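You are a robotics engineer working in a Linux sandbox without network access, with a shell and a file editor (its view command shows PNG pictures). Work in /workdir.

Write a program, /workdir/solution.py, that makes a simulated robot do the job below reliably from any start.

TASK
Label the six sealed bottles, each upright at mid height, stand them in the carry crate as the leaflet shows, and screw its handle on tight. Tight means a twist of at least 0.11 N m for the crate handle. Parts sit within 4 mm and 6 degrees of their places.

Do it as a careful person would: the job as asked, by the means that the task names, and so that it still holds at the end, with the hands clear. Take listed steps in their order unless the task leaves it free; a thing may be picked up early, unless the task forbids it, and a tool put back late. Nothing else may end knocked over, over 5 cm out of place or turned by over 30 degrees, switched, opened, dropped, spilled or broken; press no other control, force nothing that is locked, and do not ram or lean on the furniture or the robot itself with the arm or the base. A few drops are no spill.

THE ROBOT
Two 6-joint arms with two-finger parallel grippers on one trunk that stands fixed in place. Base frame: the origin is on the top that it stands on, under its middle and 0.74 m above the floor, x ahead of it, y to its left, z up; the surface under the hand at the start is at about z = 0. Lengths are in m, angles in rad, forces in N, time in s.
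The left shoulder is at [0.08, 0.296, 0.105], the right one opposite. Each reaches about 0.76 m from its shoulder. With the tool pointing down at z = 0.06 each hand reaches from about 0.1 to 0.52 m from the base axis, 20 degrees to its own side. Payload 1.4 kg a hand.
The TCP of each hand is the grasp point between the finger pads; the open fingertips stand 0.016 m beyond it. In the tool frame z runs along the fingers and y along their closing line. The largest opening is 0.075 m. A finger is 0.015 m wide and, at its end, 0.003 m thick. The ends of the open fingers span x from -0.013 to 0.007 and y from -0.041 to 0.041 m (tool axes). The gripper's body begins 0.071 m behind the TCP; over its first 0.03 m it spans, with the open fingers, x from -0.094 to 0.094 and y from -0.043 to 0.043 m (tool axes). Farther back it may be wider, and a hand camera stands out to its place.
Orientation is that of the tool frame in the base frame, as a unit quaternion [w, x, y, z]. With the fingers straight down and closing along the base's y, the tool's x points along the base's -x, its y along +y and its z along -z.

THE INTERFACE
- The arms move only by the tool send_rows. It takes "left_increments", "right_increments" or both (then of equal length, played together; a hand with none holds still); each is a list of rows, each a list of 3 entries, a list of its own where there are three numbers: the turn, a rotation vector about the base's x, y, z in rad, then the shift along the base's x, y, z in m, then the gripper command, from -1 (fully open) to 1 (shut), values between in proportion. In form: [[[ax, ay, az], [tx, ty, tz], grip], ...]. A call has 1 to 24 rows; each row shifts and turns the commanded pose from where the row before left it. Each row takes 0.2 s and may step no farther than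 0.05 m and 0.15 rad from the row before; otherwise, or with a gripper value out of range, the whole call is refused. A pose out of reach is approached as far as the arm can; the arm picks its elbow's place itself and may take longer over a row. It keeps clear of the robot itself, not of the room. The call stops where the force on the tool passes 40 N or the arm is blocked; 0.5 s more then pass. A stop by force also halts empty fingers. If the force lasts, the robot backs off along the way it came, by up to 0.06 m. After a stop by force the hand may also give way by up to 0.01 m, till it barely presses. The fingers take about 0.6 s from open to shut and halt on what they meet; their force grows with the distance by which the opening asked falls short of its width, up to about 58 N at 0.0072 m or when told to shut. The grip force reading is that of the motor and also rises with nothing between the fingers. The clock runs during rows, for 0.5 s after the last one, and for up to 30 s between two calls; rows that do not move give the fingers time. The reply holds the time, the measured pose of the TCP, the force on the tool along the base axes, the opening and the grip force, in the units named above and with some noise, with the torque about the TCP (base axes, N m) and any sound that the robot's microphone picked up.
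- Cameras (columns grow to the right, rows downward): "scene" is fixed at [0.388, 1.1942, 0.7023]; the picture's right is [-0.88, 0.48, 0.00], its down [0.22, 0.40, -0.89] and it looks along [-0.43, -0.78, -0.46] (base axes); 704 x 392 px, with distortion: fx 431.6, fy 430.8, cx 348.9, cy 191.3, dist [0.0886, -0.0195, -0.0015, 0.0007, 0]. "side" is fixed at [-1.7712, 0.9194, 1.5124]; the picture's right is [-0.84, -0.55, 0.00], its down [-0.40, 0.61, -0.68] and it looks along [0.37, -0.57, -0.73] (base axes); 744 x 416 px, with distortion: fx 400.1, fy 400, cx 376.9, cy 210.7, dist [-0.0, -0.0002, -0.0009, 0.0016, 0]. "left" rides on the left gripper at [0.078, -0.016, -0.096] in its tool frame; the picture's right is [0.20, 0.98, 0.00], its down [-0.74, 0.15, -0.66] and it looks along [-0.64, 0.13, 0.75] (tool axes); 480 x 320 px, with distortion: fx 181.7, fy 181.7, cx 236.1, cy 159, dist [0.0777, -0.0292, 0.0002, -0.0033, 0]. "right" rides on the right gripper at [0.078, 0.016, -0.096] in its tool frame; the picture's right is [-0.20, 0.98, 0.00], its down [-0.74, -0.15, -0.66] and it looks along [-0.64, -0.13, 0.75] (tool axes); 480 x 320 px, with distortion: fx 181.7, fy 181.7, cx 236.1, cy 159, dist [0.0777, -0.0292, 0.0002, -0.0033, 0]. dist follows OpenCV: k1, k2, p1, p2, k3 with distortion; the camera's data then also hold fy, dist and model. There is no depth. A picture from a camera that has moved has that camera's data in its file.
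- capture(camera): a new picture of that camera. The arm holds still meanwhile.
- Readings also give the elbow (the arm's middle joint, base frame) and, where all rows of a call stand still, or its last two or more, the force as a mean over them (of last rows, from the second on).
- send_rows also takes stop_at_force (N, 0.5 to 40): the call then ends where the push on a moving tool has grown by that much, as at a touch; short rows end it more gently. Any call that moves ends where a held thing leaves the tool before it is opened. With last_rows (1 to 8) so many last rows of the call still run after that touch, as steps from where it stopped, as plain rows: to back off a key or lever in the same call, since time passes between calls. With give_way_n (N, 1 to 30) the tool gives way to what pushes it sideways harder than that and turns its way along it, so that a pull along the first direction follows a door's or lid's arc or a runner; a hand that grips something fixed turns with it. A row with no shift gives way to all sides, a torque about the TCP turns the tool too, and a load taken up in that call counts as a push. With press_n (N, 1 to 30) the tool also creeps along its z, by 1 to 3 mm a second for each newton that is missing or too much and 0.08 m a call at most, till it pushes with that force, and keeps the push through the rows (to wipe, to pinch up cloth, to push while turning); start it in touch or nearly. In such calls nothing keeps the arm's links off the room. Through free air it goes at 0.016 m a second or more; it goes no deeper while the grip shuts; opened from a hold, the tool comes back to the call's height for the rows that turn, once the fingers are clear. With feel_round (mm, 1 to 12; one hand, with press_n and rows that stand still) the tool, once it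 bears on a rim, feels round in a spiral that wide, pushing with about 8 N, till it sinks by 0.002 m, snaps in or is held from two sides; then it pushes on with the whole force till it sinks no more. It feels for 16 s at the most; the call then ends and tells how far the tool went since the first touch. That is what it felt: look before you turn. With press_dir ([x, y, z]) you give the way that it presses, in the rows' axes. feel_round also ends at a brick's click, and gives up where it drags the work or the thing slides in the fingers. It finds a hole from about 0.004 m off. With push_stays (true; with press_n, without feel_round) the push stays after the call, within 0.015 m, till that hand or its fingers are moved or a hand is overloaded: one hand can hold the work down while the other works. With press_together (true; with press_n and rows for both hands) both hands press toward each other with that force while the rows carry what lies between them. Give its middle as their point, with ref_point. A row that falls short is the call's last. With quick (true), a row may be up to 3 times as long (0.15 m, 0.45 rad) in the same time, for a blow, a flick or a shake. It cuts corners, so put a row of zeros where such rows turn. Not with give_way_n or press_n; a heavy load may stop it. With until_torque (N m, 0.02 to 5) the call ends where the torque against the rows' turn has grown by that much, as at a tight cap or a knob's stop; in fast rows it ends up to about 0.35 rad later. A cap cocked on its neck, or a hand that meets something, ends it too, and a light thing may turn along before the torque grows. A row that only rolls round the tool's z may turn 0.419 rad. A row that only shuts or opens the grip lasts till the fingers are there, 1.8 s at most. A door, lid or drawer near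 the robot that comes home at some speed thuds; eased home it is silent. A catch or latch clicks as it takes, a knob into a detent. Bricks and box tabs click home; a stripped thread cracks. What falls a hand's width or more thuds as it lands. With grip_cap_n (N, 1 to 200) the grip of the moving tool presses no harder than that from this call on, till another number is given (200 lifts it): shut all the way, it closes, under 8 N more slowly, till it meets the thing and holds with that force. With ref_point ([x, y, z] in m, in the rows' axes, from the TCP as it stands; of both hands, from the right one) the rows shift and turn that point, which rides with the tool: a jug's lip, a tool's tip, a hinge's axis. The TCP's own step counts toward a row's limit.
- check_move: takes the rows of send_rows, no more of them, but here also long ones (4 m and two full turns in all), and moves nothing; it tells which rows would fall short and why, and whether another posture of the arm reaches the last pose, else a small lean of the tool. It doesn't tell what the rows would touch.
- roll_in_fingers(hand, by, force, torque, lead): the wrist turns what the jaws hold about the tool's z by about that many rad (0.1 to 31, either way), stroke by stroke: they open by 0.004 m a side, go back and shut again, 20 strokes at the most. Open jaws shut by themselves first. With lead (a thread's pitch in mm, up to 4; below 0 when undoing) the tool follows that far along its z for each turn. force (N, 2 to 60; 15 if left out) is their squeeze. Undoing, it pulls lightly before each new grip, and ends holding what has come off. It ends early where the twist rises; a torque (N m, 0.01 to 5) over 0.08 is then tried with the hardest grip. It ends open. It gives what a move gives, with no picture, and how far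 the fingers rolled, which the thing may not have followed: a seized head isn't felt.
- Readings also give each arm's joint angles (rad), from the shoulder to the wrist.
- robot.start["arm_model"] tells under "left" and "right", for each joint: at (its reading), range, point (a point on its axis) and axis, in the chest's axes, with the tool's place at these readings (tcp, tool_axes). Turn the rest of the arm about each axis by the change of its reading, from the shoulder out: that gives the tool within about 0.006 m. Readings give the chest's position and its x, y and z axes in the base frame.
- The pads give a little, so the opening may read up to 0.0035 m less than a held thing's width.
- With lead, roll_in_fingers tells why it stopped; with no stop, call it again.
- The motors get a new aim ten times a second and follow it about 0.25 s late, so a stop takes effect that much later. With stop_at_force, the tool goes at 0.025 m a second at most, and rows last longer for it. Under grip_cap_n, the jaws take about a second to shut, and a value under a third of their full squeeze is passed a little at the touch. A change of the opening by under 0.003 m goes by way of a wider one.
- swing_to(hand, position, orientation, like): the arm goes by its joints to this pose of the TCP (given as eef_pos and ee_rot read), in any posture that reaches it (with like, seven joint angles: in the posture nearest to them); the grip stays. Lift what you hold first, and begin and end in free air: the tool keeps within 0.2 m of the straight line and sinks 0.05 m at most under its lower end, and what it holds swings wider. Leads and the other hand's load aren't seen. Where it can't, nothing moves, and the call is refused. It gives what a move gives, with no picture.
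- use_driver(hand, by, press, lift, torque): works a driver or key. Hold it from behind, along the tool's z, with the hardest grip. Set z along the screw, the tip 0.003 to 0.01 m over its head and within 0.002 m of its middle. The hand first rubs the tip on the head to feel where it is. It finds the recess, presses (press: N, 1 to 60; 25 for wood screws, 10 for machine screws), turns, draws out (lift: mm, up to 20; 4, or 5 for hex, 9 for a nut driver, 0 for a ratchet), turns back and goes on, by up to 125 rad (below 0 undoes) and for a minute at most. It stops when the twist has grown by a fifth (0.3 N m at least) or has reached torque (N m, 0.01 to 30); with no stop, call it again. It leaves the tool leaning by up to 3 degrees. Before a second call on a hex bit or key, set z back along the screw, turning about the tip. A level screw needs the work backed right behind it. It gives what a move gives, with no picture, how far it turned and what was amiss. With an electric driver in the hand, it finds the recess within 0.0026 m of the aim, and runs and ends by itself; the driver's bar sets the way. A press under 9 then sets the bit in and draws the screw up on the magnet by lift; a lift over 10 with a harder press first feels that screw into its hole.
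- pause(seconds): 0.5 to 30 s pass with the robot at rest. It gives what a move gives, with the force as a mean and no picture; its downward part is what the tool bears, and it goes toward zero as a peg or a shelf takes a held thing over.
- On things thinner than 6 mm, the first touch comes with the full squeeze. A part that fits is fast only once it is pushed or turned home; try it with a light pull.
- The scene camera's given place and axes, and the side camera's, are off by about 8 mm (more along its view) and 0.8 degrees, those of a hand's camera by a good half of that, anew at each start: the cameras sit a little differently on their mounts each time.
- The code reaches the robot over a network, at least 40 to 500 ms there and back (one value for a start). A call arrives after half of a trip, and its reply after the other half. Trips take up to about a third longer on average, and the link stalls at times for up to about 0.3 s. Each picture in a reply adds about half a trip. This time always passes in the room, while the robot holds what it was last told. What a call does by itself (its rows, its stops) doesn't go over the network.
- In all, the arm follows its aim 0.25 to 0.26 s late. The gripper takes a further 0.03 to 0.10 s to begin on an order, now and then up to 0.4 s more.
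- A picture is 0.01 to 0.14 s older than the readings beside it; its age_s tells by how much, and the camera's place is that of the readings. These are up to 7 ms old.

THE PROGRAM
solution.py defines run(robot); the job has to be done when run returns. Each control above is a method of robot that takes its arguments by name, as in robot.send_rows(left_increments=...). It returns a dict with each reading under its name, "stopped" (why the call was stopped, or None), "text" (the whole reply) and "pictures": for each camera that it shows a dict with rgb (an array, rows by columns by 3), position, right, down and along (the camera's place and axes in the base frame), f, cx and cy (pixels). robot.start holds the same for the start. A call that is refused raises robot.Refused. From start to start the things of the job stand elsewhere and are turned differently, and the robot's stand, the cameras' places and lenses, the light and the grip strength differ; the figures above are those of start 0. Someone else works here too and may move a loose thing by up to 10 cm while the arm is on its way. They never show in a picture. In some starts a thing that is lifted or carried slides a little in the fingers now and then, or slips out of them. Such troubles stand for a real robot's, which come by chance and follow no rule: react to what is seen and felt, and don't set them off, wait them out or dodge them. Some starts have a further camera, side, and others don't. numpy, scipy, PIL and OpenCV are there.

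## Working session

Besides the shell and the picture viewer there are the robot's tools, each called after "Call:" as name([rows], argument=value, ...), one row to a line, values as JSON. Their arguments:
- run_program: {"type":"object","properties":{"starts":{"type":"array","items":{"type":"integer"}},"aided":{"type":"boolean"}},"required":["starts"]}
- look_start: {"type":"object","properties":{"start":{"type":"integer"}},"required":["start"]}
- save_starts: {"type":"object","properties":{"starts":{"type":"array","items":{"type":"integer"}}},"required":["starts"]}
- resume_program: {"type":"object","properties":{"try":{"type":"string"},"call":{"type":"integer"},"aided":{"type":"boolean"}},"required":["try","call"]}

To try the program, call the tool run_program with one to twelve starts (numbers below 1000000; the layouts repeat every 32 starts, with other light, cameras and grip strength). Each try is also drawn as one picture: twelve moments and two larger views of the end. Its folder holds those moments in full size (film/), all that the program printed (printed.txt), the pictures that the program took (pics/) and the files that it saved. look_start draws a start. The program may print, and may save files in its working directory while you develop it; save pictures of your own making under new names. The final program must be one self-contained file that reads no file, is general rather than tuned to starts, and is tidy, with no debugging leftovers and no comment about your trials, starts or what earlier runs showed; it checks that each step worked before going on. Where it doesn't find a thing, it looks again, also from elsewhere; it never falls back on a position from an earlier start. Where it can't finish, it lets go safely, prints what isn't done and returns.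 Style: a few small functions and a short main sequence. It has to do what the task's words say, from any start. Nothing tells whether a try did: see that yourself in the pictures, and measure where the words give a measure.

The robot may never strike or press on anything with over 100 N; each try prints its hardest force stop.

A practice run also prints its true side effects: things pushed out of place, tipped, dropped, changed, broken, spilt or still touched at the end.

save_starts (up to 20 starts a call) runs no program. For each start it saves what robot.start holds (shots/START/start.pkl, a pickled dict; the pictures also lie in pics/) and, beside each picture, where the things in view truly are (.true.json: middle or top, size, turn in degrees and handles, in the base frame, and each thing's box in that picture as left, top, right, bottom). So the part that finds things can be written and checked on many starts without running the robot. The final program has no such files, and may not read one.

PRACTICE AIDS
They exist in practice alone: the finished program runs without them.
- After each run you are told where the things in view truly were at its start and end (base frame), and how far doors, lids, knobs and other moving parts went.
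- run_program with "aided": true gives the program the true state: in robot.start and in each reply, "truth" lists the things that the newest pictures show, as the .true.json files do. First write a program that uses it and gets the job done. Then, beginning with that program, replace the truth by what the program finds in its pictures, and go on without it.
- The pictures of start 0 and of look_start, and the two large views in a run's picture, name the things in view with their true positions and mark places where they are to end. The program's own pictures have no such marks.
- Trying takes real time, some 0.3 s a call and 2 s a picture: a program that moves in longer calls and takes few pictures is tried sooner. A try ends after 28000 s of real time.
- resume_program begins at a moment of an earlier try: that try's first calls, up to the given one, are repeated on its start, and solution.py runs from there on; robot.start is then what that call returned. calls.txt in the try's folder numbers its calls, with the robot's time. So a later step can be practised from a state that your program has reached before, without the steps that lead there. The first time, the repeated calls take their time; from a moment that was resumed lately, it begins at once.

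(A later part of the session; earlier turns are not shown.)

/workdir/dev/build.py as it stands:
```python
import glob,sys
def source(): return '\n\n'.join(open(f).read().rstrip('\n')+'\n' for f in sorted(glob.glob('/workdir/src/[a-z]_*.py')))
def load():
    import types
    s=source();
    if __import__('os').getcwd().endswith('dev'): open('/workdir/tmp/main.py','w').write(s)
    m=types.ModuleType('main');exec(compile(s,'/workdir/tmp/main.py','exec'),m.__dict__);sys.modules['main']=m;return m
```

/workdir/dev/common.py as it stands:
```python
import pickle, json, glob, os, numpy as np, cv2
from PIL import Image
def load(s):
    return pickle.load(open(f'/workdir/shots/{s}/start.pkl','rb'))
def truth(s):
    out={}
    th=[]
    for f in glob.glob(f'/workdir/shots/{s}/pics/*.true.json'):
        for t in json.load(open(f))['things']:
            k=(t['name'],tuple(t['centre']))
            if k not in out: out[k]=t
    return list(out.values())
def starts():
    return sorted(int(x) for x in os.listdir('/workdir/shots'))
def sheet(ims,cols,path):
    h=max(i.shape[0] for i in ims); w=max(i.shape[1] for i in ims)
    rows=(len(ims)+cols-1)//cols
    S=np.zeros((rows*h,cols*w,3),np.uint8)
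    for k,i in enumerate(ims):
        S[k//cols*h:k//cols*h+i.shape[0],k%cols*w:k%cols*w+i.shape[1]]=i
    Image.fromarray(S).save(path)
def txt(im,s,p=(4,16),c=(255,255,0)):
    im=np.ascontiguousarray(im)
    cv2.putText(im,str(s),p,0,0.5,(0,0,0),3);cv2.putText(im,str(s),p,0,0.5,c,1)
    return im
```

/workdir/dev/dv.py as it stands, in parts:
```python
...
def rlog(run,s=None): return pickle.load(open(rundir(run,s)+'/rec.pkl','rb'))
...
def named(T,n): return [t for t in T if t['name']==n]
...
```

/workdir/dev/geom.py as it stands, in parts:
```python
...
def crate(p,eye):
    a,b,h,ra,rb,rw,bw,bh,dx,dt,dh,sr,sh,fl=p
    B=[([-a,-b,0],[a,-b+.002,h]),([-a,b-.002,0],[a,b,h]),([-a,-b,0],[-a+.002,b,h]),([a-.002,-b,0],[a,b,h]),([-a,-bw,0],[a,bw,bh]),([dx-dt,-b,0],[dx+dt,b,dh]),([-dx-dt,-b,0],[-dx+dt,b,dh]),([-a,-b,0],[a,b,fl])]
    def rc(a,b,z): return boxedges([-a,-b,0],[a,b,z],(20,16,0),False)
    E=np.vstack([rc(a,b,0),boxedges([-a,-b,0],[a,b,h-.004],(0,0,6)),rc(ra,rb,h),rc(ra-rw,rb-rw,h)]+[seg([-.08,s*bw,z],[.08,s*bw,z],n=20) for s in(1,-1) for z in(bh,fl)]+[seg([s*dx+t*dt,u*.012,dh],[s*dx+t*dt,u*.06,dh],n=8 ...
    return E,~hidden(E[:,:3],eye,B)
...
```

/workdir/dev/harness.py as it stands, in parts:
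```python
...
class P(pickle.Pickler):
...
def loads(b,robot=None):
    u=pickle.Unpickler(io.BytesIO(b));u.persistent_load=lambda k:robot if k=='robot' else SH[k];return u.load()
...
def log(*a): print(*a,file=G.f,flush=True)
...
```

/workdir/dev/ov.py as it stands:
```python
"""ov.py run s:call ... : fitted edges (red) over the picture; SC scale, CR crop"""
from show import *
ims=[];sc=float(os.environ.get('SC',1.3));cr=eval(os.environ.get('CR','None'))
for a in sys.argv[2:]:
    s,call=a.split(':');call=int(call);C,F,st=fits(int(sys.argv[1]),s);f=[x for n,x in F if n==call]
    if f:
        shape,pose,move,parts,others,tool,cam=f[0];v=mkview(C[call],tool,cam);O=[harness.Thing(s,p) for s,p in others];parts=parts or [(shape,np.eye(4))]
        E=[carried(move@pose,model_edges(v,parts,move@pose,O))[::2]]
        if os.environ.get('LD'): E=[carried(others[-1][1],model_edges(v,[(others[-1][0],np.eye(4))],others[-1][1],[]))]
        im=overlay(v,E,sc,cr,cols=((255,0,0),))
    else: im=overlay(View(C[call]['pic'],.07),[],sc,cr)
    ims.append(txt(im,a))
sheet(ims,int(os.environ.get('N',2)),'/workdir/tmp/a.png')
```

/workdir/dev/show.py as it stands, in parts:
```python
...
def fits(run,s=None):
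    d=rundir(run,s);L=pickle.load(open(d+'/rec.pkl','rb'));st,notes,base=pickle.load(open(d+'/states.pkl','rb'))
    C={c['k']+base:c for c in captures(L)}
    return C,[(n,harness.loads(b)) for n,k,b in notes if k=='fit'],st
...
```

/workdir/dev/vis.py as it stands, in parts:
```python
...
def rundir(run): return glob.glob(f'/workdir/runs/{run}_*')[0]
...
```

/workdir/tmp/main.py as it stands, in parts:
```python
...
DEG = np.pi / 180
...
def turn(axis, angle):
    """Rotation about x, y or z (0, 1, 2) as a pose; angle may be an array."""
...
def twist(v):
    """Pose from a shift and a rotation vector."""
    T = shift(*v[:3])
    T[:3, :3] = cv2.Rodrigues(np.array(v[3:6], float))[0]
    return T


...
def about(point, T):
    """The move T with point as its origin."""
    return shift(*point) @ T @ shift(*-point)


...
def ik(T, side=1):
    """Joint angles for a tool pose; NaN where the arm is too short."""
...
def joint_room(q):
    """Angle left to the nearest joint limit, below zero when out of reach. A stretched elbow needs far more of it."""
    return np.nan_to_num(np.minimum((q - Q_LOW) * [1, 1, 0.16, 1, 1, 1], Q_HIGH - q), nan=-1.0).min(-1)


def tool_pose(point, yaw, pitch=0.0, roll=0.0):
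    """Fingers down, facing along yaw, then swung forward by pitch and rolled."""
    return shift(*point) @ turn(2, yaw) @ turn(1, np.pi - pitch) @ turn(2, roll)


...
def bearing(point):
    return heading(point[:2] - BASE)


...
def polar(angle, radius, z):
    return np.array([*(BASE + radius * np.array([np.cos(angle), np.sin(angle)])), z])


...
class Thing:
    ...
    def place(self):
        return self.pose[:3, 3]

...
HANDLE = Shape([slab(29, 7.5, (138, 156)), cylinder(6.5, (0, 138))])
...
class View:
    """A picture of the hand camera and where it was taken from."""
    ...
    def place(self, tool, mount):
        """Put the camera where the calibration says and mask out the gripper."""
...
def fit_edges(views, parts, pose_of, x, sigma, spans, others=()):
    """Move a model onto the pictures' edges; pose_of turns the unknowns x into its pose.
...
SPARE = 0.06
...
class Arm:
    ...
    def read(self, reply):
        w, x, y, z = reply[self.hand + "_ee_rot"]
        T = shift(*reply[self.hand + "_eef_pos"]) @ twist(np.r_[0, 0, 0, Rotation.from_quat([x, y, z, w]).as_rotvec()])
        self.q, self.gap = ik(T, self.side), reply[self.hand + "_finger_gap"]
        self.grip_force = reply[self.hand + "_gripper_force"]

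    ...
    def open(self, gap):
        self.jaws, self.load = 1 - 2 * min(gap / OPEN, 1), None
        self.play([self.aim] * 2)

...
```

View /workdir/tmp/a.png

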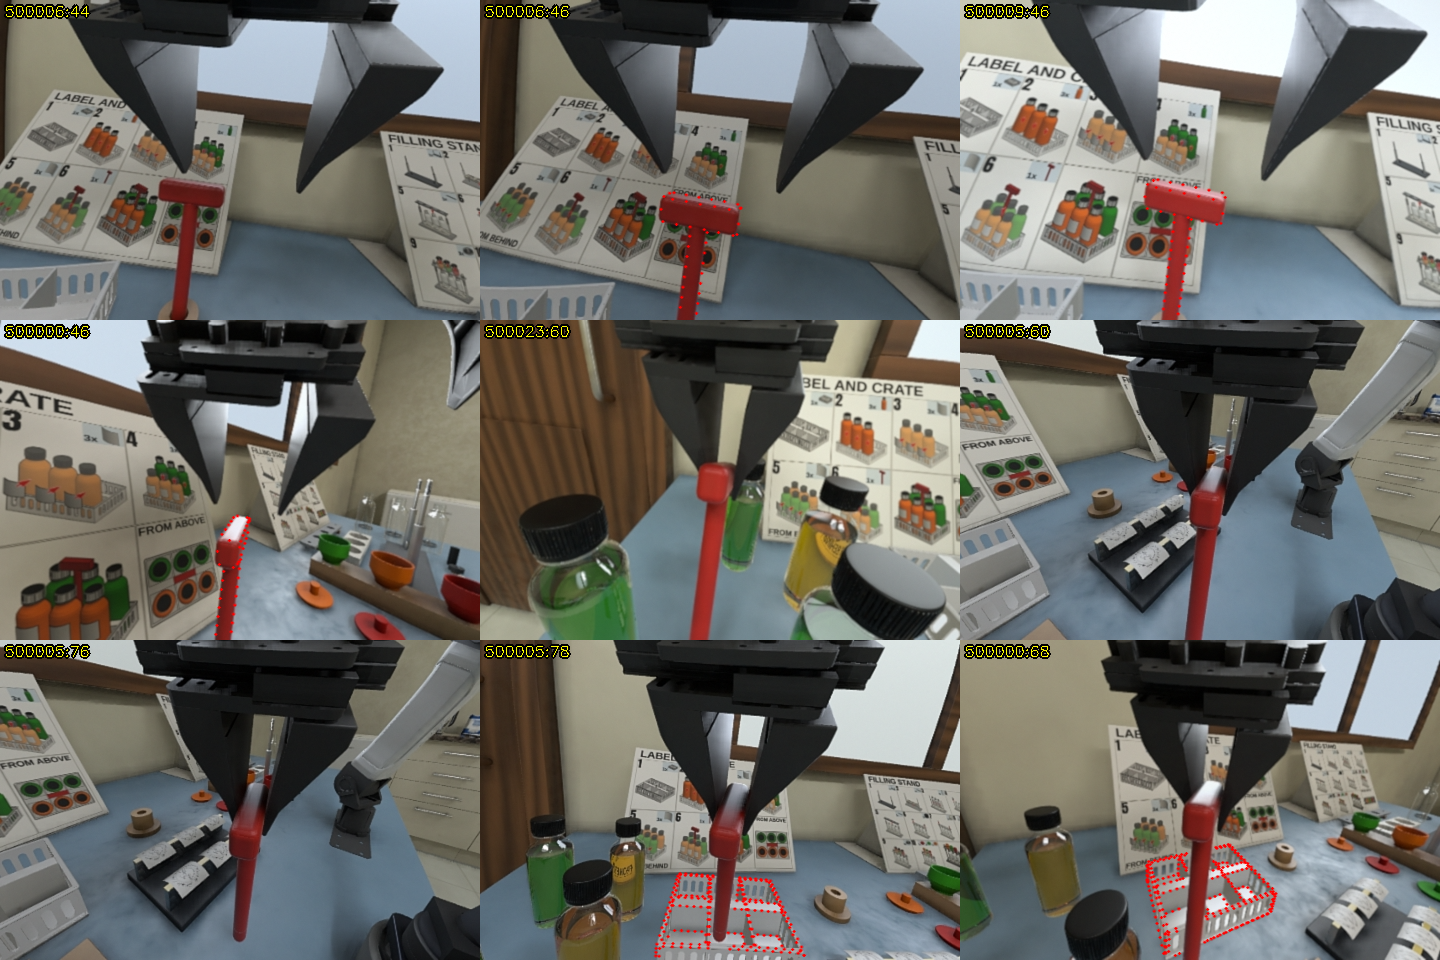

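```bash
cd /workdir; cat > dev/hp.py <<'E'
"""hp.py run start: pecks: true handle middle - crate (radial, lateral), tilt"""
from show import *
import re
run,s=int(sys.argv[1]),sys.argv[2]
L=rlog(run,s);C,F,st=fits(run,s);arm,table=harness.loads(st[min(st)])
lg=open(rundir(run,s)+'/log.txt').read();a=int(re.search(r'\[(\d+) t\d+\] mount_handle',lg).group(1));crate=None
for k,cmd,d in re.findall(r'(\d+) sink (\S+) (\S+)',lg):
    k=int(k)
    if k<a: continue
    o=[]
    for j in (k-1,k):
        r=L[j][2];T=r['truth'];h=named(T,'crate handle')[0];crate=(named(T,'carry crate') or [crate])[0]
        arm.read(r);P=arm.pose;R=turn(2,-bearing(P[:3,3]))[:3,:3];c=np.array(h['centre'])
        o.append('mid %s tilt %d tcp %s p %.1f'%((1000*R@(c-crate['centre'])).round(),h['tilt'],(1000*R@(P[:3,3]-crate['centre'])).round(),np.arccos(-P[2,2])/DEG))
    print(k,cmd,d,' | '.join(o),'F',(R@r['left_ft_force']).round())
E
export PYTHONPATH=$PYTHONPATH:dev; for s in 500000 500005 500009; do echo $s; python dev/hp.py 41 $s | head -26; done
```

```text
500000
73 0.033 0.0232 mid [-14.  20. 118.] tilt 0 tcp [ -1.  19. 182.] p 30.2 | mid [-16.  20.  95.] tilt 0 tcp [ -3.  20. 158.] p 31.1 F [-1. -0.  4.]
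77 0.017 0.0087 mid [ -2.  -3. 119.] tilt 1 tcp [ 13.  -2. 183.] p 30.2 | mid [ -2.  -3. 109.] tilt 1 tcp [ 13.  -2. 172.] p 30.6 F [2. 0. 5.]
81 0.017 0.0088 mid [ -4.  -2. 119.] tilt 2 tcp [ 11.  -0. 183.] p 30.1 | mid [ -4.  -2. 109.] tilt 1 tcp [ 10.  -0. 172.] p 30.8 F [ 2. -0.  5.]
85 0.017 0.0088 mid [  1.  -6. 117.] tilt 2 tcp [ 16.  -5. 181.] p 30.0 | mid [ -1.  -6. 109.] tilt 1 tcp [ 14.  -5. 172.] p 30.6 F [2. 1. 3.]
89 0.017 0.0087 mid [  0.   0. 117.] tilt 2 tcp [ 15.   0. 180.] p 29.9 | mid [ -1.  -1. 109.] tilt 1 tcp [ 14.   1. 172.] p 30.7 F [2. 0. 4.]
93 0.017 0.0089 mid [ -5.  -4. 118.] tilt 2 tcp [ 10.  -3. 182.] p 30.0 | mid [ -6.  -4. 109.] tilt 1 tcp [  9.  -3. 172.] p 30.9 F [ 2. -0.  4.]
97 0.017 0.0089 mid [  3.  -4. 117.] tilt 2 tcp [ 18.  -3. 180.] p 30.3 | mid [ -2.  -4. 109.] tilt 2 tcp [ 14.  -3. 172.] p 30.1 F [ 2. -0.  4.]
100 0.017 0.0090 mid [ -3.  -5. 118.] tilt 2 tcp [ 12.  -5. 181.] p 29.8 | mid [ -6.  -4. 109.] tilt 2 tcp [ 10.  -5. 172.] p 30.7 F [1. 0. 4.]
104 0.017 0.0089 mid [ -3.   2. 118.] tilt 2 tcp [ 13.   3. 181.] p 30.0 | mid [ -4.   2. 109.] tilt 2 tcp [ 12.   3. 172.] p 30.5 F [ 2. -0.  4.]
108 0.017 0.0197 mid [ -7.  -1. 119.] tilt 3 tcp [  9.   0. 182.] p 30.1 | mid [-8. -1. 98.] tilt 3 tcp [  9.  -1. 162.] p 29.2 F [ 1. -0.  0.]
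109 0.013 0.0062 mid [-8. -1. 98.] tilt 3 tcp [  9.  -1. 162.] p 29.2 | mid [-8. -1. 95.] tilt 3 tcp [  8.  -0. 158.] p 30.4 F [2. 0. 4.]
112 0.017 0.0094 mid [  2.  -6. 118.] tilt 3 tcp [ 18.  -4. 182.] p 30.2 | mid [  2.  -5. 109.] tilt 3 tcp [ 18.  -5. 172.] p 30.4 F [2. 0. 5.]
115 0.017 0.0209 mid [ -2.  -8. 118.] tilt 3 tcp [ 14.  -7. 182.] p 29.9 | mid [-3. -9. 97.] tilt 4 tcp [ 14.  -8. 160.] p 29.2 F [ 2. -1.  1.]
116 0.013 0.0062 mid [-3. -9. 97.] tilt 4 tcp [ 14.  -8. 160.] p 29.2 | mid [-2. -8. 95.] tilt 3 tcp [ 14.  -8. 158.] p 30.8 F [ 2. -0.  5.]
120 0.017 0.0200 mid [ -7.   2. 116.] tilt 4 tcp [ 10.   2. 178.] p 29.8 | mid [-8.  3. 98.] tilt 5 tcp [ 10.   3. 161.] p 29.2 F [ 4. -0.  1.]
121 0.013 0.0066 mid [-8.  3. 98.] tilt 5 tcp [ 10.   3. 161.] p 29.2 | mid [-8.  2. 95.] tilt 4 tcp [ 10.   3. 158.] p 30.5 F [ 2. -0.  3.]
124 0.017 0.0194 mid [ -1.  -8. 119.] tilt 4 tcp [ 17.  -7. 182.] p 30.1 | mid [-1. -8. 99.] tilt 5 tcp [ 18.  -8. 162.] p 29.2 F [1. 1. 0.]
125 0.013 0.0067 mid [-1. -8. 99.] tilt 5 tcp [ 18.  -8. 162.] p 29.2 | mid [-1. -8. 95.] tilt 4 tcp [ 17.  -8. 157.] p 30.2 F [ 1. -1.  4.]
129 0.017 0.0099 mid [ -1.  -1. 120.] tilt 4 tcp [ 17.   0. 182.] p 29.9 | mid [ -1.   0. 109.] tilt 4 tcp [ 17.   1. 171.] p 30.7 F [ 2. -1.  6.]
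132 0.017 0.0204 mid [ -9.  -7. 119.] tilt 5 tcp [  9.  -6. 182.] p 30.2 | mid [-11.  -7.  99.] tilt 6 tcp [  9.  -6. 161.] p 29.3 F [ 4. -0.  2.]
133 0.013 0.0168 mid [-11.  -7.  99.] tilt 6 tcp [  9.  -6. 161.] p 29.3 | mid [-11.  -7.  85.] tilt 6 tcp [  8.  -5. 147.] p 29.3 F [ 3. -1.  2.]
137 0.017 0.0219 mid [ -3.   2. 120.] tilt 5 tcp [ 16.   3. 182.] p 30.0 | mid [-3.  2. 97.] tilt 6 tcp [ 17.   3. 159.] p 29.3 F [ 3. -0.  2.]
138 0.013 0.0070 mid [-3.  2. 97.] tilt 6 tcp [ 17.   3. 159.] p 29.3 | mid [-4.  2. 95.] tilt 5 tcp [ 14.   3. 157.] p 30.3 F [ 1. -0.  4.]
142 0.017 0.0216 mid [-12.  -4. 121.] tilt 5 tcp [  7.  -3. 183.] p 30.0 | mid [-11.  -5.  98.] tilt 6 tcp [  8.  -4. 160.] p 29.3 F [ 2. -1.  1.]
143 0.013 0.0169 mid [-11.  -5.  98.] tilt 6 tcp [  8.  -4. 160.] p 29.3 | mid [-11.  -4.  85.] tilt 6 tcp [  9.  -3. 147.] p 29.4 F [ 1. -1.  0.]
147 0.017 0.0100 mid [  2.  -2. 116.] tilt 5 tcp [ 21.  -1. 178.] p 29.9 | mid [ -0.  -1. 109.] tilt 5 tcp [ 18.  -2. 171.] p 30.3 F [ 2. -0.  4.]
500005
83 0.033 0.0281 mid [ -3.  26. 124.] tilt 4 tcp [ -5.  27. 193.] p 21.8 | mid [-4. 27. 95.] tilt 4 tcp [ -6.  26. 164.] p 21.9 F [ 3. -0.  4.]
86 0.017 0.0091 mid [  1.  -1. 118.] tilt 4 tcp [ -1.  -1. 187.] p 22.1 | mid [  2.  -2. 109.] tilt 5 tcp [ -2.  -2. 178.] p 22.4 F [1. 1. 6.]
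89 0.017 0.0091 mid [  1.   0. 118.] tilt 4 tcp [ -1.   1. 187.] p 21.8 | mid [ -0.   1. 109.] tilt 5 tcp [ -3.   1. 178.] p 22.6 F [2. 1. 6.]
92 0.017 0.0091 mid [  3.  -5. 119.] tilt 4 tcp [ -0.  -5. 187.] p 22.1 | mid [  2.  -5. 109.] tilt 4 tcp [ -1.  -5. 178.] p 22.3 F [1. 0. 6.]
96 0.017 0.0089 mid [  4.   1. 117.] tilt 4 tcp [  2.   1. 186.] p 21.8 | mid [  2.   2. 109.] tilt 4 tcp [ -2.   1. 178.] p 22.2 F [1. 1. 5.]
99 0.017 0.0093 mid [ -2.  -1. 118.] tilt 4 tcp [ -4.  -0. 187.] p 21.9 | mid [ -3.  -0. 109.] tilt 4 tcp [ -6.  -0. 178.] p 22.3 F [ 0. -1.  5.]
103 0.017 0.0090 mid [  6.  -3. 117.] tilt 4 tcp [  3.  -3. 186.] p 21.9 | mid [  3.  -3. 109.] tilt 4 tcp [  0.  -2. 178.] p 22.3 F [ 2. -1.  6.]
106 0.017 0.0091 mid [ -1.  -4. 118.] tilt 4 tcp [ -3.  -4. 187.] p 21.9 | mid [ -2.  -4. 109.] tilt 5 tcp [ -6.  -4. 178.] p 22.5 F [ 1. -1.  4.]
110 0.017 0.0091 mid [  3.   4. 118.] tilt 4 tcp [  0.   4. 187.] p 21.9 | mid [  2.   4. 109.] tilt 5 tcp [ -2.   3. 178.] p 22.4 F [2. 0. 6.]
114 0.017 0.0091 mid [ -2.   3. 118.] tilt 4 tcp [ -5.   3. 188.] p 22.1 | mid [ -4.   3. 109.] tilt 4 tcp [ -8.   2. 178.] p 22.3 F [2. 0. 5.]
117 0.017 0.0177 mid [  4.  -6. 118.] tilt 4 tcp [  2.  -6. 187.] p 21.6 | mid [  5.  -6. 100.] tilt 4 tcp [  3.  -6. 169.] p 21.6 F [3. 0. 1.]
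118 0.013 0.0058 mid [  5.  -6. 100.] tilt 4 tcp [  3.  -6. 169.] p 21.6 | mid [ 4. -5. 95.] tilt 5 tcp [  0.  -6. 164.] p 22.5 F [1. 1. 4.]
122 0.017 0.0092 mid [ -2.  -7. 119.] tilt 4 tcp [ -5.  -7. 188.] p 21.9 | mid [ -1.  -7. 109.] tilt 5 tcp [ -5.  -7. 178.] p 22.8 F [1. 0. 6.]
126 0.017 0.0094 mid [ -0.   4. 118.] tilt 4 tcp [ -3.   5. 187.] p 21.8 | mid [ -2.   3. 109.] tilt 4 tcp [ -6.   3. 178.] p 22.5 F [ 1. -0.  5.]
130 0.017 0.0182 mid [  2.  -8. 118.] tilt 4 tcp [ -1.  -8. 187.] p 21.8 | mid [  2.  -9. 100.] tilt 3 tcp [  0.  -8. 169.] p 21.3 F [ 3. -0.  1.]
131 0.013 0.0061 mid [  2.  -9. 100.] tilt 3 tcp [  0.  -8. 169.] p 21.3 | mid [ 1. -8. 95.] tilt 4 tcp [ -2.  -8. 164.] p 22.4 F [ 2. -1.  6.]
135 0.017 0.0185 mid [  8.  -1. 119.] tilt 4 tcp [  4.  -1. 188.] p 22.0 | mid [ 7. -1. 99.] tilt 3 tcp [  4.  -1. 169.] p 21.4 F [3. 1. 0.]
136 0.013 0.0061 mid [ 7. -1. 99.] tilt 3 tcp [  4.  -1. 169.] p 21.4 | mid [ 5. -0. 95.] tilt 4 tcp [  2.  -1. 164.] p 22.3 F [ 2. -1.  5.]
139 0.017 0.0094 mid [ -4.  -3. 118.] tilt 4 tcp [ -7.  -3. 187.] p 22.1 | mid [ -6.  -3. 109.] tilt 4 tcp [-10.  -3. 178.] p 22.5 F [ 2. -1.  6.]
142 0.017 0.0185 mid [  5.   2. 118.] tilt 4 tcp [  2.   2. 187.] p 21.7 | mid [  6.   2. 100.] tilt 3 tcp [  4.   2. 169.] p 21.4 F [2. 0. 2.]
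143 0.013 0.0060 mid [  6.   2. 100.] tilt 3 tcp [  4.   2. 169.] p 21.4 | mid [ 6.  2. 95.] tilt 4 tcp [  2.   2. 164.] p 22.4 F [2. 0. 5.]
146 0.017 0.0180 mid [ -4.   1. 118.] tilt 4 tcp [ -7.   1. 187.] p 22.1 | mid [ -5.  -1. 100.] tilt 3 tcp [ -7.  -0. 169.] p 21.5 F [2. 0. 2.]
147 0.013 0.0008 mid [ -5.  -1. 100.] tilt 3 tcp [ -7.  -0. 169.] p 21.5 | mid [ -6.  -0. 101.] tilt 5 tcp [-10.  -0. 169.] p 22.9 F [1. 0. 7.]
500009
73 0.033 0.0207 mid [ -4.  26. 115.] tilt 1 tcp [  9.  26. 181.] p 28.5 | mid [-5. 26. 95.] tilt 2 tcp [  9.  25. 161.] p 30.4 F [0. 0. 5.]
76 0.017 0.0088 mid [  2.  -2. 118.] tilt 3 tcp [ 18.  -0. 184.] p 28.8 | mid [  2.  -2. 109.] tilt 4 tcp [ 18.   0. 175.] p 29.4 F [ 2. -1.  4.]
79 0.017 0.0204 mid [  0.   2. 118.] tilt 5 tcp [ 18.   3. 184.] p 28.7 | mid [-3.  2. 97.] tilt 6 tcp [ 16.   3. 164.] p 27.6 F [ 3. -0.  0.]
80 0.013 0.0063 mid [-3.  2. 97.] tilt 6 tcp [ 16.   3. 164.] p 27.6 | mid [-4.  2. 95.] tilt 6 tcp [ 15.   3. 161.] p 29.5 F [ 1. -1.  4.]
83 0.017 0.0195 mid [  0.  -3. 118.] tilt 6 tcp [ 19.  -3. 183.] p 28.8 | mid [-2. -3. 99.] tilt 7 tcp [ 18.  -3. 165.] p 27.7 F [3. 0. 1.]
84 0.013 0.0063 mid [-2. -3. 99.] tilt 7 tcp [ 18.  -3. 165.] p 27.7 | mid [-1. -4. 95.] tilt 8 tcp [ 19.  -3. 161.] p 29.1 F [ 3. -0.  3.]
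87 0.017 0.0187 mid [ -1.   2. 118.] tilt 8 tcp [ 20.   3. 184.] p 28.5 | mid [ -2.   3. 100.] tilt 8 tcp [ 20.   3. 165.] p 28.4 F [ 2. -1. -0.]
88 0.013 0.0067 mid [ -2.   3. 100.] tilt 8 tcp [ 20.   3. 165.] p 28.4 | mid [-3.  2. 95.] tilt 8 tcp [ 18.   3. 160.] p 29.0 F [ 2. -0.  4.]
91 0.017 0.0186 mid [ -7.  -1. 119.] tilt 8 tcp [ 15.   0. 184.] p 28.8 | mid [ -8.  -1. 100.] tilt 9 tcp [ 14.  -0. 165.] p 28.1 F [2. 0. 1.]
92 0.013 0.0152 mid [ -8.  -1. 100.] tilt 9 tcp [ 14.  -0. 165.] p 28.1 | mid [-8. -1. 87.] tilt 9 tcp [ 14.  -0. 152.] p 28.1 F [2. 0. 1.]
95 0.017 0.0188 mid [ -1.  -1. 119.] tilt 9 tcp [ 21.  -1. 184.] p 28.7 | mid [ -2.  -2. 100.] tilt 9 tcp [ 21.  -0. 165.] p 28.3 F [ 2. -1.  0.]
96 0.013 0.0070 mid [ -2.  -2. 100.] tilt 9 tcp [ 21.  -0. 165.] p 28.3 | mid [-1. -1. 95.] tilt 9 tcp [ 21.  -0. 160.] p 29.2 F [ 2. -0.  3.]
99 0.017 0.0185 mid [ -6.  -4. 119.] tilt 10 tcp [ 17.  -2. 184.] p 28.7 | mid [ -7.  -4. 101.] tilt 10 tcp [ 16.  -2. 166.] p 28.1 F [ 3. -0.  1.]
100 0.013 0.0150 mid [ -7.  -4. 101.] tilt 10 tcp [ 16.  -2. 166.] p 28.1 | mid [-7. -4. 87.] tilt 10 tcp [ 15.  -2. 152.] p 28.1 F [ 3.  0. -0.]
103 0.017 0.0188 mid [ -4.   5. 119.] tilt 10 tcp [ 19.   6. 184.] p 28.7 | mid [ -5.   5. 101.] tilt 11 tcp [ 18.   6. 165.] p 27.8 F [ 3. -1.  1.]
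104 0.013 0.0147 mid [ -5.   5. 101.] tilt 11 tcp [ 18.   6. 165.] p 27.8 | mid [-5.  5. 87.] tilt 10 tcp [ 18.   6. 152.] p 28.3 F [3. 0. 1.]
107 0.017 0.0183 mid [ -9.   2. 119.] tilt 10 tcp [ 13.   4. 184.] p 28.8 | mid [-10.   3. 101.] tilt 10 tcp [ 13.   3. 166.] p 28.0 F [2. 0. 1.]
108 0.013 0.0137 mid [-10.   3. 101.] tilt 10 tcp [ 13.   3. 166.] p 28.0 | mid [-10.   3.  88.] tilt 10 tcp [ 13.   3. 153.] p 28.1 F [ 4. -1.  1.]
112 0.017 0.0208 mid [ -1.  -4. 119.] tilt 10 tcp [ 22.  -3. 183.] p 28.8 | mid [-2. -4. 98.] tilt 11 tcp [ 22.  -3. 163.] p 27.5 F [3. 0. 2.]
113 0.013 0.0166 mid [-2. -4. 98.] tilt 11 tcp [ 22.  -3. 163.] p 27.5 | mid [-1. -4. 86.] tilt 11 tcp [ 23.  -3. 150.] p 27.5 F [ 3. -0.  2.]
116 0.017 0.0204 mid [ -5.  -6. 119.] tilt 10 tcp [ 18.  -5. 184.] p 28.5 | mid [-6. -7. 99.] tilt 10 tcp [ 18.  -5. 164.] p 28.0 F [ 3. -0.  1.]
117 0.013 0.0162 mid [-6. -7. 99.] tilt 10 tcp [ 18.  -5. 164.] p 28.0 | mid [-6. -7. 86.] tilt 10 tcp [ 17.  -5. 151.] p 28.1 F [2. 1. 2.]
121 0.017 0.0191 mid [ -7.   5. 120.] tilt 9 tcp [ 16.   6. 185.] p 28.9 | mid [ -8.   5. 100.] tilt 10 tcp [ 15.   6. 165.] p 28.2 F [ 2. -0.  1.]
122 0.013 0.0155 mid [ -8.   5. 100.] tilt 10 tcp [ 15.   6. 165.] p 28.2 | mid [-9.  4. 87.] tilt 10 tcp [ 15.   6. 152.] p 28.1 F [2. 0. 1.]
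126 0.017 0.0209 mid [ -2.  -6. 121.] tilt 9 tcp [ 21.  -5. 186.] p 28.9 | mid [-3. -7. 98.] tilt 11 tcp [ 21.  -5. 163.] p 27.9 F [3. 0. 1.]
127 0.013 0.0168 mid [-3. -7. 98.] tilt 11 tcp [ 21.  -5. 163.] p 27.9 | mid [-3. -7. 85.] tilt 11 tcp [ 21.  -6. 150.] p 27.7 F [ 3. -1.  2.]
```

```bash
cd /workdir; cat > /tmp/t1.py <<'E'
from show import *
for s in ('500000','500009','500023','500005','500006'):
    C,F,st=fits(41,s);arm,table=harness.loads(st[min(st)]);L=rlog(41,s)
    shape,pose,move,parts,others,tool,cam=[x for n,x in F if n==46][0]
    V=[]
    for k in (46,44):
        v=View(C[k]['pic'],C[k]['gap'],arm.gain);v.place(arm.tool(v.q),arm.mount);V.append(v)
    tr=np.array(named(L[46][2]['truth'],'crate handle')[0]['centre']);P=move@pose
    R=turn(2,-bearing(tr))[:3,:3];th=harness.Thing(HANDLE,P)
    out=['two %s'%(1000*R@(th.middle-tr)).round(1),'base %.0f'%(1000*np.linalg.norm(V[0].eye-V[1].eye)),'dq',(1000*(V[0].q-V[1].q)).round()]
    for v in V:
        p,h=fit_edges([v],[(HANDLE,np.eye(4))],lambda x:about(th.middle,twist(x))@P,np.zeros(6),[.03,.03,.03,.008,.008,.08],(3,2,2,1.5,1.5,1.5))
        out+=['size',(1000*R@(harness.Thing(HANDLE,p).middle-tr)).round(1),'%.2f'%h]
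    print(s,*out)
E
PYTHONPATH=$PYTHONPATH:dev python /tmp/t1.py; cat > /tmp/t2.py <<'E'
import build;M=build.load()
from main import *
for r in (.27,.31,.35,.39,.43,.47,.5,.55,.58):
    print(r,[next((p for p in range(0,80) if joint_room(ik(tool_pose(polar(0,r,z),0,p*DEG)))>SPARE),None) for z in (.157,.19,.2,.217,.24)])
E
PYTHONPATH=$PYTHONPATH:dev python /tmp/t2.py
```

```text
500000 two [14.4  0.7  1.8] base 35 dq [-82.  -2.  -4.   5.   3.  -3.] size [5.1 0.5 6.5] 0.45 size [12.5 -0.1  2.5] 0.44
500009 two [10.4  8.1  0.8] base 39 dq [-96.  -6.  17. -17.  -1.  -5.] size [9.1 7.5 1.4] 0.48 size [5.8 2.4 4.7] 0.37
500023 two [ 6.7 -4.8  6.9] base 39 dq [-84.   6.  -8.   4.  -1.  -2.] size [ 5.6 -4.1  6.8] 0.34 size [ 3.4 -4.1  8. ] 0.45
500005 two [ 0.6 -3.2  1.6] base 37 dq [-96.  -7.  19.  -7.   9.   4.] size [ 0.4 -3.1  2.2] 0.40 size [ 1.2 -3.1  2.4] 0.41
500006 two [ 6.7  3.5 -1.2] base 40 dq [-89.   7. -10. -12.  11.  -3.] size [ 6.4  4.7 -1.5] 0.38 size [ 1.8 -3.5  1.7] 0.60
0.27 [0, 7, 10, 14, 19]
0.31 [2, 9, 11, 14, 19]
0.35 [5, 11, 13, 16, 21]
0.39 [9, 14, 16, 19, 23]
0.43 [13, 18, 20, 23, 28]
0.47 [21, 26, 28, 31, 35]
0.5 [27, 32, 34, 36, 40]
0.55 [37, 42, 43, 45, 49]
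0.58 [43, 47, 49, 51, 54]
```

```bash
cd /workdir; grep -A1 -h "take_handle" runs/03[4-8]_start*/log.txt | grep "fit handle" | cut -c1-150; for s in 400003 400012; do awk '/take_handle/,0' runs/038_start$s/log.txt | grep -v settle | cut -c1-140 | head -24; done
```

```text
   216 fit handle views 1 move [-1.4  1.4 -0.3] rot [-0.1 -0.   0.3] hits 0.44 err [2.1 3.4] z 88.0 tilt 0 yaw 76.4/-115.0
   455 fit handle views 1 move [ 2.6  2.6 -0.1] rot [-0.1  0.  -0.8] hits 0.43 err [ 3.7 -2.9] z 88.0 tilt 0 yaw 72.0/-106.0
   650 fit handle views 1 move [ 15.7 -10.1  -0.2] rot [0.  0.  0.3] hits 0.26 err [-39.8 -24.1] z 13.0 tilt 93 yaw -1.3/-112.0
   693 fit handle views 1 move [-3.6 -8.2  0. ] rot [0.  0.  0.9] hits 0.27 err [-56.7 -21.9] z 13.0 tilt 93 yaw -2.7/-112.0
   736 fit handle views 1 move [21.3 -9.9  0.2] rot [0.  0.  1.2] hits 0.27 err [-29.  -22.8] z 13.0 tilt 93 yaw -1.5/-112.0
   204 fit handle views 1 move [-2.4 -2.  -0.2] rot [-0.   0.2 -2. ] hits 0.49 err [-4.4 -5.7] z 88.0 tilt 0 yaw 101.0/-82.0
   398 fit handle views 1 move [-2.8  2.5  0.2] rot [-0.   0.   0.3] hits 0.46 err [-3.5 -0.5] z 88.0 tilt 0 yaw 102.7/-82.0
   335 fit handle views 1 move [ 1.3 -2.7 -0.2] rot [-0.1  0.1 -2.5] hits 0.56 err [ 3.6 -1.9] z 88.0 tilt 0 yaw 58.1/-123.0
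   870 fit handle views 1 move [ 0.7 -2.5 -0. ] rot [-0.1  0.  -0.2] hits 0.36 err [-0.2 -3.6] z 88.0 tilt 0 yaw 66.3/-115.0
   596 fit handle views 1 move [0.  0.2 0. ] rot [-0.4  0.1 -1.5] hits 0.42 err [-1.7 -2.4] z 88.0 tilt 0 yaw 65.6/-115.0
   743 fit handle views 1 move [ 3.   4.5 -0.7] rot [ 0.  -0.  -2.7] hits 0.55 err [ 3.6 -0.1] z 88.0 tilt 0 yaw 95.3/-86.0
   680 fit handle views 1 move [9.  9.  7.8] rot [-0.   0.   0.4] hits 0.28 err [11.1 -2.1] z 88.0 tilt 0 yaw 86.4/-98.0
   723 fit handle views 1 move [6.5 7.3 6. ] rot [ 0.   0.  -0.2] hits 0.29 err [ 9.6 -2.2] z 88.0 tilt 0 yaw 85.9/-98.0
   766 fit handle views 1 move [8.  4.2 7.4] rot [-0.1  0.1 -0.3] hits 0.41 err [ 5.8 -1.4] z 88.0 tilt 0 yaw 86.5/-98.0
   1113 fit handle views 1 move [13.1  7.9  5.1] rot [ 0.   0.  -1.3] hits 0.38 err [14.3 -2. ] z 88.0 tilt 0 yaw 82.0/-103.0
   1383 fit handle views 1 move [ 17.3 -15.6   0.8] rot [ 0.   0.1 -1.2] hits 0.21 err [-103.6  -28.1] z 14.0 tilt 95 yaw 0.8/70.0
[594 t1263] take_handle
   596 fit handle views 1 move [0.  0.2 0. ] rot [-0.4  0.1 -1.5] hits 0.42 err [-1.7 -2.4] z 88.0 tilt 0 yaw 65.6/-115.0
      share table 0.00
   602 gap 57.2 > 57.2
[602 t1283] mount_handle
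   604 load [ 1.7  0.9 -1.5] [-0.4 -0.1  0. ] err [-0.7  2.5] z 161.0 tilt 1 yaw 104.8/-75.0
   604 fit crate views 1 move [-1.3 -0.5  0.6] rot [-0.5  0.5  0.5] hits 0.50 err [-1.4 -1. ] z 31.0 tilt 0 yaw 26.0/-153.0
      share table 0.00
   608 sink 0.033 0.0227
   612 sink 0.017 0.0189
   613 sink 0.013 0.0025
[616 t1318] tighten
   618 fit handle views 1 move [ 1.8 -4.3 -0.1] rot [ 0.   0.  -0.5] hits 0.43 err [ 0.4 -5.2] z 130.0 tilt 0 yaw 104.2/-75.0
      share table 0.00
   628 turn_bar False 0.1 [-0.01, -0.02, 0.06]
[630 t1370] tighten
   633 fit handle views 1 move [-0.1  4.6  0.1] rot [-0. -0. -0.] hits 0.30 err [ 0.3 -0.7] z 129.0 tilt 0 yaw -65.4/106.0
   633 PRINT setback: a thing is not where it was
[633 t1377] let_go
[635 t1381] survey
   offsets [-0.   0.4 -1.1 -0.1 -2.4  1.2] mount [-7.2  2.1  4.6]
   675 fit crate views 19 move [ 1.6 -2.  -2. ] rot [-0.5  1.1 -0.7] hits 0.49 err [ 0.1 -2.9] z 31.0 tilt 0 yaw 25.3/-153.0
   675 fit crate views 19 move [ 1.3 -0.8 -1.2] rot [-0.2  0.4  0. ] hits 0.29 err [-48.7 -25.8] z 31.0 tilt 0 yaw 25.0/-153.0
   675 fit crate views 19 move [-1.8 -1.9 -2. ] rot [-0.5  1.1  0.3] hits 0.49 err [ 0.2 -2.9] z 31.0 tilt 0 yaw 25.3/-153.0
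[741 t1627] take_handle
   743 fit handle views 1 move [ 3.   4.5 -0.7] rot [ 0.  -0.  -2.7] hits 0.55 err [ 3.6 -0.1] z 88.0 tilt 0 yaw 95.3/-86.0
      share table 0.00
   749 gap 57.2 > 57.2
[749 t1648] mount_handle
   751 load [ 0.2 -0.1 -1.7] [ 0.1  0.9 -0. ] err [ 2.3 -3.1] z 160.0 tilt 0 yaw 73.6/-107.0
   751 fit crate views 1 move [ 0.1  2.9 -0.7] rot [-0.2  0.4  0.1] hits 0.55 err [ 3.2 -4.4] z 31.0 tilt 0 yaw 102.2/-78.0
      share table 0.00
   755 sink 0.033 0.0211
   759 sink 0.017 0.0091
   763 sink 0.017 0.0183
   764 sink 0.013 0.0022
[767 t1694] tighten
   769 fit handle views 1 move [-2.   3.4  0.1] rot [-0. -0. -1.] hits 0.49 err [ 0.2 -1. ] z 130.0 tilt 0 yaw 73.3/-107.0
      share table 0.00
   779 turn_bar False 0.6 [-0.02, 0.01, 0.07]
[781 t1747] tighten
   784 fit handle views 1 move [-0.4 -0.5 -0. ] rot [-0.  -0.1 -3.3] hits 0.36 err [-0.1 -1.5] z 129.0 tilt 0 yaw -97.8/78.0
      share table 0.00
   794 turn_bar False 0.6 [-0.05, -0.03, 0.1]
[796 t1803] tighten
   799 fit handle views 1 move [ 0.  -1.9  0.1] rot [-0.2  0.2 -6. ] hits 0.49 err [-0.1 -3.5] z 129.0 tilt 0 yaw -99.8/-101.0
      share table 0.00
   810 turn_bar False 2.0 [-0.01, 0.1, 0.1]
```

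```bash
cd /workdir; export PYTHONPATH=$PYTHONPATH:dev; N=2 SC=4 CR='(130,150,310,320)' python dev/ov.py 41 500006:46 500009:46 500000:46 500023:46; sed -n 1,60p dev/dv.py
```

```text
import build;M=build.load()
from main import *
import pickle,glob,os,time
from common import sheet,txt
np.set_printoptions(precision=2,suppress=True,linewidth=170)
def rundir(run,s=None): return sorted(glob.glob(f'/workdir/runs/{run:03d}_start{"*" if s is None else s}'))[0]
def rlog(run,s=None): return pickle.load(open(rundir(run,s)+'/rec.pkl','rb'))
def captures(L):
    out=[];last=L[0][2]
    for k,(n,kw,r) in enumerate(L):
        if n=='capture': out.append(dict(k=k,pic=r['pictures'][kw['camera']],gap=last['left_finger_gap'],truth=r.get('truth') or [],r=last))
        else: last=r
    return out
def alltruth(C): return list({(t['name'],tuple(np.round(t['centre'],2))):t for c in C for t in c['truth']}.values())
SV={int(d.split('start')[1]):d for d in sorted(glob.glob('/workdir/runs/031_*')+glob.glob('/workdir/runs/036_*'))}
def sviews(s,fresh=False):
    C=captures(pickle.load(open(SV[s]+'/rec.pkl','rb')))[:len(OUTLOOKS)];V=[View(c['pic'],c['gap']) for c in C];f=f'/workdir/tmp/cal3_{s}.pkl'
    if fresh or not os.path.exists(f):
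        off,mount=calibrate(V);pickle.dump((off,mount,[v.tool for v in V]),open(f,'wb'))
    off,mount,own=pickle.load(open(f,'rb'))
    for v,o in zip(V,own): v.place(o,mount)
    return V,alltruth(C),off,mount
def tpose(t,dy=0): return on_table(*t['centre'][:2],(t['yaw']+dy)*DEG)
def named(T,n): return [t for t in T if t['name']==n]
def overlay(v,pts=(),sc=2,crop=None,mask=False,cols=((255,0,255),(0,255,0),(255,255,0),(0,255,255))):
    im=v.rgb.copy()
    if mask: im[v.clear<.5]//=2
    im=cv2.resize(im,None,fx=sc,fy=sc,interpolation=cv2.INTER_CUBIC)
    for k,P in enumerate(pts):
        if len(P)==0: continue
        for u in (v.project(P[:,:3]) if P.shape[1]>2 else P): cv2.circle(im,tuple((((u+.5)*sc-.5)*8).round().astype(int).tolist()),7,cols[k%len(cols)],-1,16,3)
    im=im[::-1,::-1]
    if crop: im=im[int(crop[1]*sc):int(crop[3]*sc),int(crop[0]*sc):int(crop[2]*sc)]
    return np.ascontiguousarray(im)
def vis_edges(v,shape,T,others=()):
    E=carried(T,shape.edges(apply(inv(T),v.eye)));return E[v.shows(E[:,:3],others)]
```

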